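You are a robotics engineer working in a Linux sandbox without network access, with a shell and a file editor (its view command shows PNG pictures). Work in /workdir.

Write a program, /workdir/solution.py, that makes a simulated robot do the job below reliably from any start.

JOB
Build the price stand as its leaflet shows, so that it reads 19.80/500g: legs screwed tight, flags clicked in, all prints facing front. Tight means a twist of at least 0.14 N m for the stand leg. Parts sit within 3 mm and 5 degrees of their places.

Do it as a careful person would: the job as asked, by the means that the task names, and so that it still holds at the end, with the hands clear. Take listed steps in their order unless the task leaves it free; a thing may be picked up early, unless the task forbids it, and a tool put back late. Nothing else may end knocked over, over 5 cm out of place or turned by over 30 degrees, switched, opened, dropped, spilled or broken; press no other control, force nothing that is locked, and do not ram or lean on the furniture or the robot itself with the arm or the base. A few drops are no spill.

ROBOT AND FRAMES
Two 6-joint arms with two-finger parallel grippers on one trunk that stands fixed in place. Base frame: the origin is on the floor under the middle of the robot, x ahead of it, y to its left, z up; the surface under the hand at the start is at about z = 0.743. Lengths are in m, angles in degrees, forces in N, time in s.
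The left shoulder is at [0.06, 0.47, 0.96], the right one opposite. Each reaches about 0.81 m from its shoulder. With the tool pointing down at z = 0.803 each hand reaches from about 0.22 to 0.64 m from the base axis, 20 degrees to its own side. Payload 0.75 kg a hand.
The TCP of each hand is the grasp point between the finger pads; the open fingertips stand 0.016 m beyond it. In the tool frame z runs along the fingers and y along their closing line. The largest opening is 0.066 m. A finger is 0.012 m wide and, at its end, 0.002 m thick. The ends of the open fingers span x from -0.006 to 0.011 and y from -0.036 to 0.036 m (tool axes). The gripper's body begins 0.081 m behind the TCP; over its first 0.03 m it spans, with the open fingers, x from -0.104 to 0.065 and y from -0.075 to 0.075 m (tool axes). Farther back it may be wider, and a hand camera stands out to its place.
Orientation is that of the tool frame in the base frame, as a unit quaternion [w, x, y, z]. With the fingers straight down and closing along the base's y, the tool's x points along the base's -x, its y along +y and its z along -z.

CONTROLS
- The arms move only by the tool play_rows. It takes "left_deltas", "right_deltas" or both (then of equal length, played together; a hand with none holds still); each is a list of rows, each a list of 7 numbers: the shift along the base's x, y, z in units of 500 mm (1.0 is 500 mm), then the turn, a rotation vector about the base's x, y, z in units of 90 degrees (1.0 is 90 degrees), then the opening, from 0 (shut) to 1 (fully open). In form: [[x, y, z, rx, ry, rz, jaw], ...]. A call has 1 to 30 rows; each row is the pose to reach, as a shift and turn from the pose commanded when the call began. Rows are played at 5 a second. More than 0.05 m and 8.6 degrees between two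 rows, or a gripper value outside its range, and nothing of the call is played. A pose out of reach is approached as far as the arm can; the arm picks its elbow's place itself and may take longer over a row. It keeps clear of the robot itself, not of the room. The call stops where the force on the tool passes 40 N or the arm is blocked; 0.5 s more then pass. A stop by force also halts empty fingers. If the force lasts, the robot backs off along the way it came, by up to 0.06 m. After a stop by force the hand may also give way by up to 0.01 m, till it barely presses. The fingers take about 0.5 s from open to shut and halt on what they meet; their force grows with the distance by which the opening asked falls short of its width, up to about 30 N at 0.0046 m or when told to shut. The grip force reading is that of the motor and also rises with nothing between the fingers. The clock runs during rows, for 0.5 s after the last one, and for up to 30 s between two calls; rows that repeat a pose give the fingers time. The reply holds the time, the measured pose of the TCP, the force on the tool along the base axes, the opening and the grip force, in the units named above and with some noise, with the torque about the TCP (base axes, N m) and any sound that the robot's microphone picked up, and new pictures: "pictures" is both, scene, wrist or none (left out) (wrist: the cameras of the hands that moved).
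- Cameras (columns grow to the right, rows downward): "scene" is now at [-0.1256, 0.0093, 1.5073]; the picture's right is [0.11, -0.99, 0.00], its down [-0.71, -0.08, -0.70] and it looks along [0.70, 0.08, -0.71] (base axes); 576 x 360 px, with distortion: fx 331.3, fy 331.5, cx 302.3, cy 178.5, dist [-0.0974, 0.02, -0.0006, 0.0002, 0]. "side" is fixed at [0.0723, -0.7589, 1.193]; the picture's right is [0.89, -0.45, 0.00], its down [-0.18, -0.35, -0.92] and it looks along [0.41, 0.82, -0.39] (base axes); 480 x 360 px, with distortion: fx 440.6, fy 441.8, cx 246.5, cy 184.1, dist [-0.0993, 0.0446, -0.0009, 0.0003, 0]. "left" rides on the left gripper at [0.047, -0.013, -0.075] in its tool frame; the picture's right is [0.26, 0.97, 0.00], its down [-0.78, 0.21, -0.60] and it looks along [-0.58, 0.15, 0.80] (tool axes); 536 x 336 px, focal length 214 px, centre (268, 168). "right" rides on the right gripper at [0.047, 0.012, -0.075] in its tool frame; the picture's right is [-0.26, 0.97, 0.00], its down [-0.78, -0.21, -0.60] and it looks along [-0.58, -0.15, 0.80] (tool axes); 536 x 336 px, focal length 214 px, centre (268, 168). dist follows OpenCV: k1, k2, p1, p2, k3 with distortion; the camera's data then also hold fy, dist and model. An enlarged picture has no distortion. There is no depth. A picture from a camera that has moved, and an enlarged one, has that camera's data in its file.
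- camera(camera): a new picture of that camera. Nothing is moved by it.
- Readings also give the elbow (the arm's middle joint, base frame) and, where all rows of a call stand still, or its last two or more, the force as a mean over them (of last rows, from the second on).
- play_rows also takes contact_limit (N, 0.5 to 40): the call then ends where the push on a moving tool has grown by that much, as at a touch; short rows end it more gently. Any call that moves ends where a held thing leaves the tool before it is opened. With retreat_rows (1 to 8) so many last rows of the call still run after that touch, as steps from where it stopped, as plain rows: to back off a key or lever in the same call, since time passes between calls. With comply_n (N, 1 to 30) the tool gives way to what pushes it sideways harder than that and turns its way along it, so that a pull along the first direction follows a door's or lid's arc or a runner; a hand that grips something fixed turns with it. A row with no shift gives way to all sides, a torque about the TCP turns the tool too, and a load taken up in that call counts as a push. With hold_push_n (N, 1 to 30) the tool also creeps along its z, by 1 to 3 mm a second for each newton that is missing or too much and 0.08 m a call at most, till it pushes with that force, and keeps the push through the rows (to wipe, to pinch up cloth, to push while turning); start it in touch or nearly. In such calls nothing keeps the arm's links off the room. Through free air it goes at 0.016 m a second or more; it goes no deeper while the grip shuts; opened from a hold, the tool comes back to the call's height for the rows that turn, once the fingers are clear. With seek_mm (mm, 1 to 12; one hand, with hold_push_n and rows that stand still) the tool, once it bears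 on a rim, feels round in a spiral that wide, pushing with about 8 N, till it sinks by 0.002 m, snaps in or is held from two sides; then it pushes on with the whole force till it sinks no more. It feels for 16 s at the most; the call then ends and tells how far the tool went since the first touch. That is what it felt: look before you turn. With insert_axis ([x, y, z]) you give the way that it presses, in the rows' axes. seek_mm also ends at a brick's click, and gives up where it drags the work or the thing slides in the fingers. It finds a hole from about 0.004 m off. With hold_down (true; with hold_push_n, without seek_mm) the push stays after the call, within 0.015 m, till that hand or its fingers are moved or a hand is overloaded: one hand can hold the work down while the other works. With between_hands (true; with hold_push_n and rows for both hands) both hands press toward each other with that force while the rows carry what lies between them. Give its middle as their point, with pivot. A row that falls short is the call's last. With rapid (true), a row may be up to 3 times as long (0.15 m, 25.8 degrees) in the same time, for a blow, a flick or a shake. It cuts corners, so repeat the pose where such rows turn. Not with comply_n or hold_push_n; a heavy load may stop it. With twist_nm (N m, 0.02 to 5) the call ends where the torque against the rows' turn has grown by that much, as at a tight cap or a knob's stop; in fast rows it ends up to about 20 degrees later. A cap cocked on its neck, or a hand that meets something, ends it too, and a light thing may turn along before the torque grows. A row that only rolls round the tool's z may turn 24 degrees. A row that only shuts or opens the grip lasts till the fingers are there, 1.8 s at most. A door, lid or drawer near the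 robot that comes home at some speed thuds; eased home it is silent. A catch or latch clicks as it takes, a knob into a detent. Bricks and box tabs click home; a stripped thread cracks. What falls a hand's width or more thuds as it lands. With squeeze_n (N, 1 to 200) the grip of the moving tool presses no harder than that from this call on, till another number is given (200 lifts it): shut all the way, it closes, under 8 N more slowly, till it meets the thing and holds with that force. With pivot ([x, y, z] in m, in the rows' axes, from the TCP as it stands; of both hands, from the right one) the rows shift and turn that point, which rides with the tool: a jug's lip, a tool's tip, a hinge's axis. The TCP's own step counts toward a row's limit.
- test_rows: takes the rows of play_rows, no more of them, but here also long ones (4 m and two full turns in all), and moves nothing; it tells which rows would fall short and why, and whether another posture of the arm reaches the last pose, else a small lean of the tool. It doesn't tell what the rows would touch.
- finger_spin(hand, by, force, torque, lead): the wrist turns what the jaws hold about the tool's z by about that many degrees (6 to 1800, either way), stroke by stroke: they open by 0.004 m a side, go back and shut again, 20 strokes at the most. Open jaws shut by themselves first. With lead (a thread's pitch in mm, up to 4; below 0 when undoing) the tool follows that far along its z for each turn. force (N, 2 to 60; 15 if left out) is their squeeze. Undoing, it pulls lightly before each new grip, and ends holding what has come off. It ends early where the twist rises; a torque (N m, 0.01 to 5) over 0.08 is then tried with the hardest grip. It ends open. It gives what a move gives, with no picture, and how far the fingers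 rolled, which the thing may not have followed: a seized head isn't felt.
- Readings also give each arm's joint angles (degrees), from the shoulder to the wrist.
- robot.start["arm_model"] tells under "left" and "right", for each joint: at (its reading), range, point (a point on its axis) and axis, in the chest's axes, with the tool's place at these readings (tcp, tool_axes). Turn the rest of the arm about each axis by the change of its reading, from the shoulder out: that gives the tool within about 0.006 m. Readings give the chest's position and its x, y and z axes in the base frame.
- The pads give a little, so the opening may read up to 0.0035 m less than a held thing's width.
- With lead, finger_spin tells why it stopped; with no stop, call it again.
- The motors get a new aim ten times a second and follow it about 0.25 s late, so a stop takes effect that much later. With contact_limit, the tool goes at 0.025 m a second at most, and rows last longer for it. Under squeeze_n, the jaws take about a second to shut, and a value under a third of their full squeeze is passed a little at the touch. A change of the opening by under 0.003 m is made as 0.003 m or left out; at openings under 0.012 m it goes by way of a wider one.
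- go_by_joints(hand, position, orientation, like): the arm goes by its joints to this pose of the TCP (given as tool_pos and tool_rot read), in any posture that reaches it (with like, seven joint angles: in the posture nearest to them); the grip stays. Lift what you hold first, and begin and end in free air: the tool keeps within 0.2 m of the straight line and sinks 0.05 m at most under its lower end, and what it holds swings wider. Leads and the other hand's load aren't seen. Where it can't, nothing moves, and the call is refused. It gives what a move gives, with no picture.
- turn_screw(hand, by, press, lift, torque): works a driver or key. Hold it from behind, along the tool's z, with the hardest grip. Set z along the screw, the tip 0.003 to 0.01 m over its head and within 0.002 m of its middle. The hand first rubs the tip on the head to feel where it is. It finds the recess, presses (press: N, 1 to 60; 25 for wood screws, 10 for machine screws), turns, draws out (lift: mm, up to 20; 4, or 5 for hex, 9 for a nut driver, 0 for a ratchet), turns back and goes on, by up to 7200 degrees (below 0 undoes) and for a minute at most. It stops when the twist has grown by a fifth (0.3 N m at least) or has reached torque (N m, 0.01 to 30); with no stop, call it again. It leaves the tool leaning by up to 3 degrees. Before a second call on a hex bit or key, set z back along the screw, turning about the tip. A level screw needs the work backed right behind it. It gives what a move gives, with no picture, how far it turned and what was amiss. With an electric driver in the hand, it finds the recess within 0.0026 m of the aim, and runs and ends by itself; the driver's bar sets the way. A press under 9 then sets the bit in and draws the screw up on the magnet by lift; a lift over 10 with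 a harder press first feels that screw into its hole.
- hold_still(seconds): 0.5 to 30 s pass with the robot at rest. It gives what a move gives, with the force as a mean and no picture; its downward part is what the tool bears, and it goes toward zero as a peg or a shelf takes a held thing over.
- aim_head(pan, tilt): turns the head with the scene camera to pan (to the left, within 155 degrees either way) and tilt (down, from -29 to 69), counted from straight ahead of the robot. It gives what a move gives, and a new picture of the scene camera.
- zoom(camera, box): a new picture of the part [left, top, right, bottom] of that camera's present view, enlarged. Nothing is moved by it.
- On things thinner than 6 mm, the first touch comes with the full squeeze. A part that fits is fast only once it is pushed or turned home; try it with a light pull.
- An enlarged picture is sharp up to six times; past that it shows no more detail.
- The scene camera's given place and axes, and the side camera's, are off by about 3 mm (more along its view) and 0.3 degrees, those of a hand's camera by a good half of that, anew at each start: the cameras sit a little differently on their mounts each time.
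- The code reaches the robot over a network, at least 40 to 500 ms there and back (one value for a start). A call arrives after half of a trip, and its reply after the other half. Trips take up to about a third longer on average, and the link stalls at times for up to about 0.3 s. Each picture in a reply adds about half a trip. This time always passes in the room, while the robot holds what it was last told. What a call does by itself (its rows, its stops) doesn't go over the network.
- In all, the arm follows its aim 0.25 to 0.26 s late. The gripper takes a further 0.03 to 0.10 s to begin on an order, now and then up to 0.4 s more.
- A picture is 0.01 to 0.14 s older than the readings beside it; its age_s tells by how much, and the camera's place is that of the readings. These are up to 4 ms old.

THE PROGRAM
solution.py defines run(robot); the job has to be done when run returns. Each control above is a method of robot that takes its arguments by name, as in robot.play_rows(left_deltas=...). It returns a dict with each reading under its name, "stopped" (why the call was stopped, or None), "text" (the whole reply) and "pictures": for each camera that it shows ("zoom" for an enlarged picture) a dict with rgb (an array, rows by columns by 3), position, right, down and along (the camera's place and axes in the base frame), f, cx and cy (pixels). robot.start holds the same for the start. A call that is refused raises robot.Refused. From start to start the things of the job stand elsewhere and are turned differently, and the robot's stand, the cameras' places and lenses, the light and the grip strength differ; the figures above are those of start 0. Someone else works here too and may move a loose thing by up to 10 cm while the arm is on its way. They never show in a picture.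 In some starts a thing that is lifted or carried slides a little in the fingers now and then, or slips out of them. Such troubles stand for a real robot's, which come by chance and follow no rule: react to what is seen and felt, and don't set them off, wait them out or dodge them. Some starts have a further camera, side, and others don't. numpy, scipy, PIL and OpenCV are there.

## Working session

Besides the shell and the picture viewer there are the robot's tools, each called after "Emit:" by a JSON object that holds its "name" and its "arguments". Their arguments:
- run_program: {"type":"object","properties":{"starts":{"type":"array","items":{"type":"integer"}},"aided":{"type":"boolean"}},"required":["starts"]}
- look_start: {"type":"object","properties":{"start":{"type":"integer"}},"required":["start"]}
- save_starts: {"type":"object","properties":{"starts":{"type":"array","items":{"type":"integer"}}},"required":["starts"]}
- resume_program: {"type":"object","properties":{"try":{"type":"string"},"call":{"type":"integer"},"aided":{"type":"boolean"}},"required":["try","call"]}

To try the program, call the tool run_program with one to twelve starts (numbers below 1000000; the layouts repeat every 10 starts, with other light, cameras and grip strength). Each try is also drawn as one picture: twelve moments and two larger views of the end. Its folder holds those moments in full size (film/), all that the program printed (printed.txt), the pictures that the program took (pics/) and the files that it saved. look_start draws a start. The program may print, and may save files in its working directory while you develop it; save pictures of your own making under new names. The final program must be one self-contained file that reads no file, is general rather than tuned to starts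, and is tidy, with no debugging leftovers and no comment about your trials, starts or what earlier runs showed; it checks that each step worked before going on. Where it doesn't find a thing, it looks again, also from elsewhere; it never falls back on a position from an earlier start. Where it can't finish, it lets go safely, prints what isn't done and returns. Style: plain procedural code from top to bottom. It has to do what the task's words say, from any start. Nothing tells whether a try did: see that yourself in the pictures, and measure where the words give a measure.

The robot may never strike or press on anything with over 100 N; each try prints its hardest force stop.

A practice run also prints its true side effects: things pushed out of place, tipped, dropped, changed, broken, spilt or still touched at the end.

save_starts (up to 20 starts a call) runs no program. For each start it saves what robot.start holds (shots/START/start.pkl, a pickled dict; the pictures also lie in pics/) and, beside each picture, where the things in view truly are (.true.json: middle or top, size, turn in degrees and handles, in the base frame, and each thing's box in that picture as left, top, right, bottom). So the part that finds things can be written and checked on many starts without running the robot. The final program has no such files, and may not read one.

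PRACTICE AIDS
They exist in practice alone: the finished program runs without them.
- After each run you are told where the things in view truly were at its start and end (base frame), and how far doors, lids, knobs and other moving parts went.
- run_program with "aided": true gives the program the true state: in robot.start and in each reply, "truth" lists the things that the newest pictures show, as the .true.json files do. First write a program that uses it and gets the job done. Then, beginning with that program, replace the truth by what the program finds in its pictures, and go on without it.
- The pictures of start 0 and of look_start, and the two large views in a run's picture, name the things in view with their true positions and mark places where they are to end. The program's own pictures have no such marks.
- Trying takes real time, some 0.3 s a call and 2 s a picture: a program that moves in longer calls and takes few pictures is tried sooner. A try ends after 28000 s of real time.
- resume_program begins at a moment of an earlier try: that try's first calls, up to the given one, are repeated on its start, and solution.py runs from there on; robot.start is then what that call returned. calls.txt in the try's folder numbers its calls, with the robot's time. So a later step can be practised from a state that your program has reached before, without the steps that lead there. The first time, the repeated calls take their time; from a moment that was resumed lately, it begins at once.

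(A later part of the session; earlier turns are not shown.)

```bash
cd /workdir && cat tmp/rnd.py && wc -l src/*.py sol.py && cat solution.py
```

```text
"""random dry runs of the planner: python rnd.py first last"""
from logic import *
import logic
def perturb(r,moves):
    nodes['base']['T']=twist(np.r_[r.normal(0,3.5,2),r.normal(0,1.5),0,0,r.normal(0,0.4)*DEG])@nodes['base']['T']
    for h in HANDS: nodes[h+' joints']['T']=nodes[h+' joints']['T']+r.normal(0,0.15,6)*DEG
    nodes['foot']['T']=nodes['foot']['T']@twist(np.r_[r.normal(0,2,2),0,0,0,r.normal(0,0.8)*DEG])
    loose=[part_for(i) for i in PLACES if parent_of(part_for(i))=='board' and is_loose(part_for(i))]
    for n in loose: nodes[n]['T']=twist(np.r_[r.normal(0,0.7,2),0,0,0,r.normal(0,1 if n!='rail' else .2)*DEG],middle(n))@nodes[n]['T']
    done=[]
    for n in r.permutation(loose)[:moves]:
        n=str(n); kind=parts[n]['kind']; boxes=solids([n])+placed_boxes(np.eye(4),SURROUNDINGS)
        for _ in range(200):
            a=r.uniform(0,2*np.pi); p=middle(n)+r.uniform(20,100)*np.array([np.cos(a),np.sin(a),0])
            if kind=='rail': T=pose(p*(1,1,0))@turn(EZ,r.normal(0,10)*DEG)@pose(R=where(n)[:3,:3])
            else:
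                ws=resting_poses(kind); T=pose(p*(1,1,0))@turn(EZ,r.uniform(0,7))@ws[r.integers(len(ws))]
            c=apply(T,SHAPES[kind]['corners'])
            if np.abs(c[:,0]).max()<160 and np.abs(c[:,1]).max()<260 and overlap(kind,up(3)@T,boxes)<-2.5:
                nodes[n]['T']=T; done.append('%s>%s'%(n.replace(' ','_'),six(T)[[0,1,2]].round(0))); break
    return done
if __name__=='__main__':
    for seed in (range(int(sys.argv[1]),int(sys.argv[2]),int(sys.argv[3])) if len(sys.argv)==4 else map(int,sys.argv[1:])):
        os.makedirs('/workdir/tmp/w/r%d'%seed,exist_ok=True); os.chdir('/workdir/tmp/w/r%d'%seed); open('log.txt','w'); setup(30+seed%10); OUT.clear(); t=time.time(); LEAN[0]=0
        mv=perturb(np.random.default_rng(seed),(seed//10)%3)
        try: res=sol.build()
        except Exception: res=traceback.format_exc()[-700:]
        if res: checkpoint('end')
        print(seed,'ok' if not res else 'FAIL '+str(res[0] if isinstance(res,list) else res),'grips',sum(o in('l','r') for o in OUT),'T?'*OUT.count('T?'),' '.join(mv),'%.0fs'%(time.time()-t),flush=True)
   362 src/p1.py
   606 src/p2.py
   285 src/p3.py
   195 src/p4.py
   420 src/p5.py
   496 src/p6.py
   244 src/p7.py
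  2608 sol.py
  5216 total
import sys; sys.path.insert(0,'/workdir')
from dev import *
import traceback
def run(robot):
    hooks(); rec=Rec(robot); orig=sol.begin
    def begin(r): orig(r); state['progress']=progress
    sol.begin=begin
    ready=sol.get_ready
    def get_ready(r):
        ok=ready(r); progress('ready',ok); return ok
    sol.get_ready=get_ready
    try: sol.run(rec)
    except Exception: log(traceback.format_exc()); print(traceback.format_exc()[-600:]); checkpoint('crash')
    dump_parts()
```

```bash
cd /workdir && ./build.sh; (./py tmp/rnd.py 0 60 2 > tmp/rnd_a.txt 2>&1 &) ; sleep 6; (./py tmp/rnd.py 1 60 2 > tmp/rnd_b.txt 2>&1 &); cat src/p1.py
```

```text
"""Builds the price stand of the leaflet so that it reads 19.80/500g.

Lengths are in mm. Poses are 4 x 4 matrices in the frame of the work board: its origin is the
middle of the board's top, x points away from the robot, y to the left and z up.
"""
import cv2
import numpy as np
from scipy.optimize import linear_sum_assignment
from scipy.spatial.transform import Rotation

DEG = np.pi / 180
EX, EY, EZ = np.eye(3)
HANDS = ("left", "right")
OTHER = {"left": "right", "right": "left"}
SIDE = {"left": 1, "right": -1}
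rng = np.random.default_rng(0)


# ---------------------------------------------------------------------------- poses

def unit(v):
    return v / np.maximum(np.linalg.norm(v, axis=-1, keepdims=True), 1e-12)


def rot(v):
    v = np.array(v, float)
    return Rotation.from_rotvec(v.reshape(-1, 3)).as_matrix().reshape(v.shape[:-1] + (3, 3))


def rotvec(R):
    return Rotation.from_matrix(R.reshape(-1, 3, 3)).as_rotvec().reshape(R.shape[:-2] + (3,))


def pose(p=(0, 0, 0), R=np.eye(3)):
    p = np.asarray(p, float)
    T = np.zeros(np.broadcast_shapes(p.shape[:-1], R.shape[:-2]) + (4, 4))
    T[..., :3, :3], T[..., :3, 3], T[..., 3, 3] = R, p, 1
    return T


def turn(axis, angle):
    return pose(R=rot(np.multiply.outer(angle, axis)))


def up(height):
    return pose(np.multiply.outer(height, EZ))


def inv(T):
    R = np.swapaxes(T[..., :3, :3], -1, -2)
    return pose(-(R @ T[..., :3, 3:])[..., 0], R)


def apply(T, points):
    points = np.asarray(points, float)
    shift = T[..., :3, 3] if points.ndim == 1 else T[..., None, :3, 3]
    return points @ np.swapaxes(T[..., :3, :3], -1, -2) + shift


def twist(d, centre=np.zeros(3)):
    """The motion that turns by d[3:] about the centre and shifts by d[:3]."""
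    d = np.asarray(d, float)
    return pose(centre + d[..., :3], rot(d[..., 3:])) @ pose(-centre)


def between(A, B, centre):
    """The shift of the centre and the turn that take pose A to pose B."""
    M = B @ inv(A)
    return np.concatenate([apply(M, centre) - centre, rotvec(M[..., :3, :3])], -1)


def adjoint(T):
    R = T[:3, :3]
    return np.block([[R, np.cross(T[:3, 3], R.T).T], [np.zeros((3, 3)), R]])


def angle(R):
    return np.arccos(np.clip((np.trace(R[..., :3, :3], axis1=-2, axis2=-1) - 1) / 2, -1, 1))


# ---------------------------------------------------------------------------- shapes
# An edge sample is a row of point, tangent and the normals of the two faces that meet there.
# A box is (x0, x1, y0, y1, z0, z1). A lathe is (x, y, [(radius, z), ...]) from the bottom up.

def line(a, b, n1, n2):
    a, b = np.array(a, float), np.array(b, float)
    length = np.linalg.norm(b - a)
    count = max(1, round(length - 1.5))
    part = (0.75 + (np.arange(count) + 0.5) / count * (length - 1.5)) / length
    return np.c_[a + part[:, None] * (b - a), np.tile(np.r_[unit(b - a), n1, n2], (count, 1))]


def arc(centre, radius, start, end, n1, n2):
    """Each normal is given by its outward and its upward part."""
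    count = max(2, int(radius * (end - start)))
    a = start + (np.arange(count) + 0.5) / count * (end - start)
    out = np.c_[np.cos(a), np.sin(a), 0 * a]
    return np.c_[centre + radius * out, np.cross(EZ, out),
                 n1[0] * out + n1[1] * EZ, n2[0] * out + n2[1] * EZ]


def rim(x0, x1, y0, y1, z, radius=0, face=1, hole=False):
    r, top = radius, face * EZ
    edges = [line((x, y0 + r, z), (x, y1 - r, z), top, top if hole else s * EX)
             for x, s in ((x0, -1), (x1, 1))]
    edges += [line((x0 + r, y, z), (x1 - r, y, z), top, top if hole else s * EY)
              for y, s in ((y0, -1), (y1, 1))]
    corners = ((x1 - r, y1 - r), (x0 + r, y1 - r), (x0 + r, y0 + r), (x1 - r, y0 + r))
    if radius > 2:
        edges += [arc(c + (z,), r, k * np.pi / 2, (k + 1) * np.pi / 2, (0, face), (1, 0))
                  for k, c in enumerate(corners)]
    return np.vstack(edges)


def block(x0, x1, y0, y1, z0, z1, radius=0):
    edges = [rim(x0, x1, y0, y1, z1, radius), rim(x0, x1, y0, y1, z0, radius, -1)]
    if radius == 0:
        edges += [line((x, y, z0), (x, y, z1), s * EX, t * EY)
                  for x, s in ((x0, -1), (x1, 1)) for y, t in ((y0, -1), (y1, 1))]
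    return np.vstack(edges)


def plate(outline, half):
    """The edges of both faces of an upright plate with this outline in y and z."""
    edges = []
    for a, b in zip(outline, np.roll(outline, -1, 0)):
        out = unit(np.array([0, b[1] - a[1], a[0] - b[0]]))
        edges += [line((s * half, *a), (s * half, *b), s * EX, out) for s in (-1, 1)]
    return np.vstack(edges)


def make_shape(edges, boxes, lathes=(), colour=None):
    """Boxes hold the whole part, for collisions; cores lie inside it and hide its own edges."""
    edges, boxes = list(edges), [np.array(b, float) for b in boxes]
    cores = [b + np.tile([0.8, -0.8], 3) for b in boxes]
    for x, y, profile in lathes:
        profile = np.array(profile, float)
        steps = np.diff(np.r_[[(0, profile[0, 1])], profile, [(0, profile[-1, 1])]], axis=0)
        normals = unit(steps[:, ::-1] * (1, -1))
        for (r, z), n1, n2 in zip(profile, normals, normals[1:]):
            bend = n1[0] * n2[1] - n1[1] * n2[0]
            if bend < 0:
                n1 = n2 = (1, 0)
            if abs(bend) > 0.3:
                edges.append(arc((x, y, z), r, 0, 2 * np.pi, n1, n2))
        for (r0, z0), (r1, z1) in zip(profile, profile[1:]):
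            if z1 > z0:
                r, c = max(r0, r1), 0.7 * min(r0, r1)
                boxes.append(np.array([x - r, x + r, y - r, y + r, z0, z1]))
                cores.append(np.array([x - c, x + c, y - c, y + c, z0, z1 - 0.5]))
    boxes = np.array(boxes)
    low, high = boxes[:, ::2].min(0), boxes[:, 1::2].max(0)
    corners = np.array([(x, y, z) for x in (low[0], high[0]) for y in (low[1], high[1])
                        for z in (low[2], high[2])])
    return dict(edges=np.vstack(edges), boxes=boxes, cores=np.array(cores), lathes=lathes,
                colour=colour, corners=corners, centre=(low + high) / 2,
                radius=float(np.linalg.norm(high - low) / 2))


def limbs(lathes, eye):
    """The outlines of turned parts as they are seen from the eye."""
    edges = [np.zeros((0, 12))]
    for x, y, profile in lathes:
        bearing, distance = np.arctan2(eye[1] - y, eye[0] - x), np.hypot(eye[0] - x, eye[1] - y)
        for (r0, z0), (r1, z1) in zip(profile, profile[1:]):
            if r0 == r1 and distance > 2 * r0:
                for a in bearing + np.array([-1, 1]) * np.arccos(r0 / distance):
                    out = np.array([np.cos(a), np.sin(a), 0])
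                    foot = (x, y, 0) + r0 * out
                    edges.append(line(foot + z0 * EZ, foot + z1 * EZ, unit(eye - foot), out))
    return np.vstack(edges)


MAT_TOP, TABLE_TOP = -8.0, -11.0
FOOT_TOP, STUD_TOP, STUD_Y = 12.0, 24.0, 80.0
LEG_SHOULDER, LEG_TOP = 50.0, 63.0
RAIL_TOP, POCKET_DEPTH, SLOT_DEPTH, PIN_LENGTH = 34.0, 14.2, 14.2, 12.0
POCKET_X, SLOT_X, HOLE_Y = -9.0, 11.0, 136.0
POCKETS = {"yuan": (102, 30), "one": (68, 30), "nine": (34, 30), "point": (7, 16),
           "eight": (-20, 30), "zero": (-54, 30), "weight": (-95, 44)}
RACK_SLOTS = [(x, y) for x in range(-116, 117, 58) for y in (-225, 225)]


def board_shape():
    fixtures = [((-135, 136, y - 29, y + 29, 0, 11.8), 2) for y in (-225.4, 225.4)]
    fixtures += [((-140, -110, y - 15, y + 15, 0, 16), 4) for y in (-60, 60)]
    fixtures += [((129.5, 150.5, -105, 105, 0, 17.8), 3)]
    edges = [rim(-160, 160, -260, 260, 0, 12), rim(-170, 230, -290, 290, MAT_TOP, 16)]
    edges += [block(*box, radius) for box, radius in fixtures]
    edges += [rim(x - 6, x + 6, y - 16, y + 16, 11.8, hole=True) for x, y in RACK_SLOTS]
    slabs = [(-160, 160, -260, 260, -40, 0), (-170, 230, -290, 290, -40, MAT_TOP)]
    return make_shape(edges, slabs + [box for box, _ in fixtures])


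def foot_shape():
    stud = [(4, FOOT_TOP), (4, STUD_TOP - 1), (3, STUD_TOP)]
    return make_shape([block(-42.5, 42.5, -110, 110, 0, 11.4, 15)],
                      [(-42.5, 42.5, -100, 100, 0, FOOT_TOP), (-33, 33, -110, 110, 0, FOOT_TOP)],
                      [(0, y, stud) for y in (-STUD_Y, STUD_Y)], "dark")


def leg_shape():
    profile = [(14, 0), (14, 16), (9, 20), (9, LEG_SHOULDER), (5, LEG_SHOULDER),
               (5, LEG_TOP - 2), (3.5, LEG_TOP)]
    return make_shape([], [], [(0, 0, profile)], "steel")


def rail_shape():
    box = (-19, 19, -150, 150, 0, RAIL_TOP)
    edges = [block(*box, 2), rim(SLOT_X - 3.1, SLOT_X + 3.1, -95.7, 95.7, RAIL_TOP, hole=True)]
    edges += [rim(POCKET_X - 5.7, POCKET_X + 5.7, y - w / 2 - 0.4, y + w / 2 + 0.4, RAIL_TOP,
                  hole=True) for y, w in POCKETS.values()]
    edges += [arc((0, y, RAIL_TOP), 4.76, 0, 2 * np.pi, (0, 1), (0, 1)) for y in (-HOLE_Y, HOLE_Y)]
    return make_shape(edges, [box], colour="dark")


def tile_shape(width):
    box = (-5, 5, -width / 2, width / 2, -28, 28)
    return make_shape([block(*box)], [box], colour="yellow")


def card_shape():
    """The card with both sides of the thin gold line that runs round its print."""
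    box, edges = (-2.5, 2.5, -95, 95, 0, 125), []
    for d in (-0.6, 0.6):
        edges += [line((-2.5, -90, z + d), (-2.5, 90, z + d), -EX, -EX) for z in (63, 122)]
        edges += [line((-2.5, y + d, 65), (-2.5, y + d, 120), -EX, -EX) for y in (-92, 92)]
    return make_shape([block(*box)] + edges, [box], colour="red")


def flag_shape(radii, colour):
    a = np.arange(len(radii)) * 2 * np.pi / len(radii)
    outline = np.c_[np.cos(a), np.sin(a)] * np.array(radii)[:, None] + (0, 112)
    r = max(radii)
    head = [(-2.5, 2.5, -r * w, r * w, 112 - r * h, 112 + r * h)
            for w, h in ((1, 0.45), (0.8, 0.8), (0.45, 1))]
    stem = [(3.5, -PIN_LENGTH), (4.5, 1.5 - PIN_LENGTH), (4.5, 0), (7, 0), (7, 39), (3, 46),
            (3, 112 - r)]
    shape = make_shape([plate(outline, 2)], head, [(0, 0, stem)], colour)
    shape["cores"][:3] = (-1.2, 1.2, -15, 15, 97, 127)
    rounded = np.abs(shape["edges"][:, 2] - 43) < 10
    return dict(shape, edges=shape["edges"][~rounded])


SHAPES = {
    "board": board_shape(), "foot": foot_shape(), "leg": leg_shape(), "rail": rail_shape(),
    "star": flag_shape([30.7, 23] * 12, "orange"), "round": flag_shape([28] * 40, "green"),
    "card": card_shape(), **{f"tile{width}": tile_shape(width) for width in (16, 30, 44)},
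}
# The rest of the workplace: table, leaflets, the tray side, and the bin with its walls and sign.
SURROUNDINGS = np.array([(-215, 600, -900, 900, -80, TABLE_TOP), (420, 600, -900, 900, -40, 900),
                         (255, 600, -275, 900, -40, 330), (250, 600, -900, -510, -40, 330),
                         (-150, 600, 345, 900, -40, 60), (-165, 55, 320, 900, -40, 9),
                         (-150, 160, -900, -322, -40, 7), (-135, 5, -900, -345, -40, 86),
                         (59, 69, -900, -331, -40, 48), (100, 108, -900, -329, -40, 100),
                         (137, 149, -900, -376, -40, 166), (-200, 600, -900, -590, -40, 90)], float)
# The robot's own deck with the margin that the arms keep from it, in the base frame.
DECK = np.array([(-300, 184, -630, 630, 600, 845)], float)


# ---------------------------------------------------------------------------- the arms

CHAIN = (((0, 0, 0), EZ), ((0, 0, 0), EY), ((59.55, 0, 300), EY), ((0, 0, 300), EZ),
         ((0, 0, 0), EY), ((0, 0, 0), EZ))
HAND_LENGTH, FULL_OPENING = 199.7, 66.0
FINGERTIP = np.array([2.25, 0, 16])
JOINT_RANGE = np.radians([(-170, 170), (-100, 66), (14, 170), (-150, 150), (10, 121), (-170, 170)])


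def shoulder(hand):
    return np.array([60, 470 * SIDE[hand], 960.0])


def joint_signs(hand):
    return np.array([-SIDE[hand], 1, 1, -SIDE[hand], 1, -SIDE[hand]])


def links(hand, q):
    """The frames of the six links and of the tool, in the robot's base frame."""
    q = q * joint_signs(hand)
    frames = [pose(shoulder(hand))]
    for j, (shift, axis) in enumerate(CHAIN):
        frames.append(frames[-1] @ pose(shift, rot(np.multiply.outer(q[..., j], axis))))
    return frames[1:] + [frames[-1] @ up(HAND_LENGTH)]


def jacobian(hand, frames):
    axes = np.array([T[:3, :3] @ axis for T, (_, axis) in zip(frames, CHAIN)])
    axes *= joint_signs(hand)[:, None]
    return np.c_[np.cross([T[:3, 3] for T in frames[:6]], axes), axes].T


def joints_for(hand, T):
    """The joint angles for tool poses in the base frame; nan where the wrist is out of reach."""
    wrist = T[..., :3, 3] - HAND_LENGTH * T[..., :3, 2] - shoulder(hand)
    out, height = np.hypot(wrist[..., 0], wrist[..., 1]), wrist[..., 2]
    upper, crank = np.hypot(59.55, 300), np.arctan2(59.55, 300)
    cosine = (out ** 2 + height ** 2 - upper ** 2 - 300 ** 2) / (600 * upper)
    bend = np.arccos(np.clip(cosine, -1, 1))
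    waist = np.arctan2(wrist[..., 1], wrist[..., 0])
    lift = np.arctan2(out, height) - np.arctan2(300 * np.sin(bend), upper + 300 * np.cos(bend))
    M = inv(turn(EZ, waist) @ turn(EY, lift + bend)) @ T
    q = np.stack([waist, lift - crank, bend + crank, np.arctan2(M[..., 1, 2], M[..., 0, 2]),
                  np.arccos(np.clip(M[..., 2, 2], -1, 1)),
                  np.arctan2(M[..., 2, 1], -M[..., 2, 0])], -1)
    return np.where(np.abs(cosine)[..., None] < 1, q * joint_signs(hand), np.nan)


def joint_room(q):
    """How far the joints stay inside their working range; negative if they do not."""
    room = np.minimum(q - JOINT_RANGE[:, 0], JOINT_RANGE[:, 1] - q).min(-1)
    return np.nan_to_num(room, nan=-1)


def joint_torques(hand, frames, forces):
    """The torques (N m) from forces, each given as the last joint before it, point and force."""
    J = jacobian(hand, frames)
    return sum((np.arange(6) <= last) * (np.r_[force, np.cross(point, force)] @ J)
               for last, point, force in forces) / 1000


def weight_torques(hand, frames):
    top, elbow, wrist = (T[:3, 3] for T in frames[1:4])
    return joint_torques(hand, frames, [(1, (top + elbow) / 2, -7.84 * EZ),
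                                        (2, (elbow + wrist) / 2, -7.35 * EZ),
                                        (5, apply(frames[5], (-8, 0, 85)), -7.35 * EZ)])


def finger_balls():
    """Balls (x, y, z, radius) that fill one finger; y counts outward from its grip."""
    levels = (16.3, 0, -31, -47, -75)
    spans = ((-2.5, -8.3, -19.2, -28, -20), (7, 10.7, 17, 26, 20),
             (0.5, 2, 5.3, 6.3, 7.5), (3, 11, 24, 27, 27))
    balls = []
    for z in (14.9, 11.7, 7.5, 2.5, -4, -11, -19, -28, -38, -50, -64):
        x0, x1, y0, y1 = (np.interp(-z, np.negative(levels), span) for span in spans)
        r = (y1 - y0) / 2
        for x in np.linspace(x0 + r, x1 - r, int((x1 - x0) / (2.2 * r)) + 1):
            balls.append((x, y0 + r, z, r))
    return np.array(balls)


FINGER_BALLS = finger_balls()
PALM_BALLS = np.array([(x, y, -85.5, 15) for x in (-8, 5) for y in np.linspace(-63, 63, 8)]
                      + [(x, y, z, 15) for x, z in ((-97, -111), (-78, -119)) for y in (-11, 11)]
                      + [(-28, 0, -92, 16), (-15, 0, -115, 32), (-53, 0, -125, 20),
                         (0, 0, -150, 37), (0, 0, -195, 42)], float)


def hand_balls(hand, opening):
    finger = FINGER_BALLS + (0, opening / 2, 0, 0)
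    camera = [(52, -12 * SIDE[hand], -81, 19), (30, -6 * SIDE[hand], -86, 12)]
    return np.vstack([finger, finger * (1, -1, 1, 1), PALM_BALLS, camera])


def arm_balls(frames, balls):
    """The middles and radii of the balls on the tool and of those along the arm."""
    top, elbow, wrist = (T[..., None, :3, 3] for T in frames[1:4])
    along = np.linspace(0, 1, 7)[:-1, None]
    middles = [apply(frames[6], balls[:, :3]), elbow + along * (wrist - elbow),
               top + along * (elbow - top)]
    return np.concatenate(middles, -2), np.r_[balls[:, 3], [48] * 6, [55] * 6]
```

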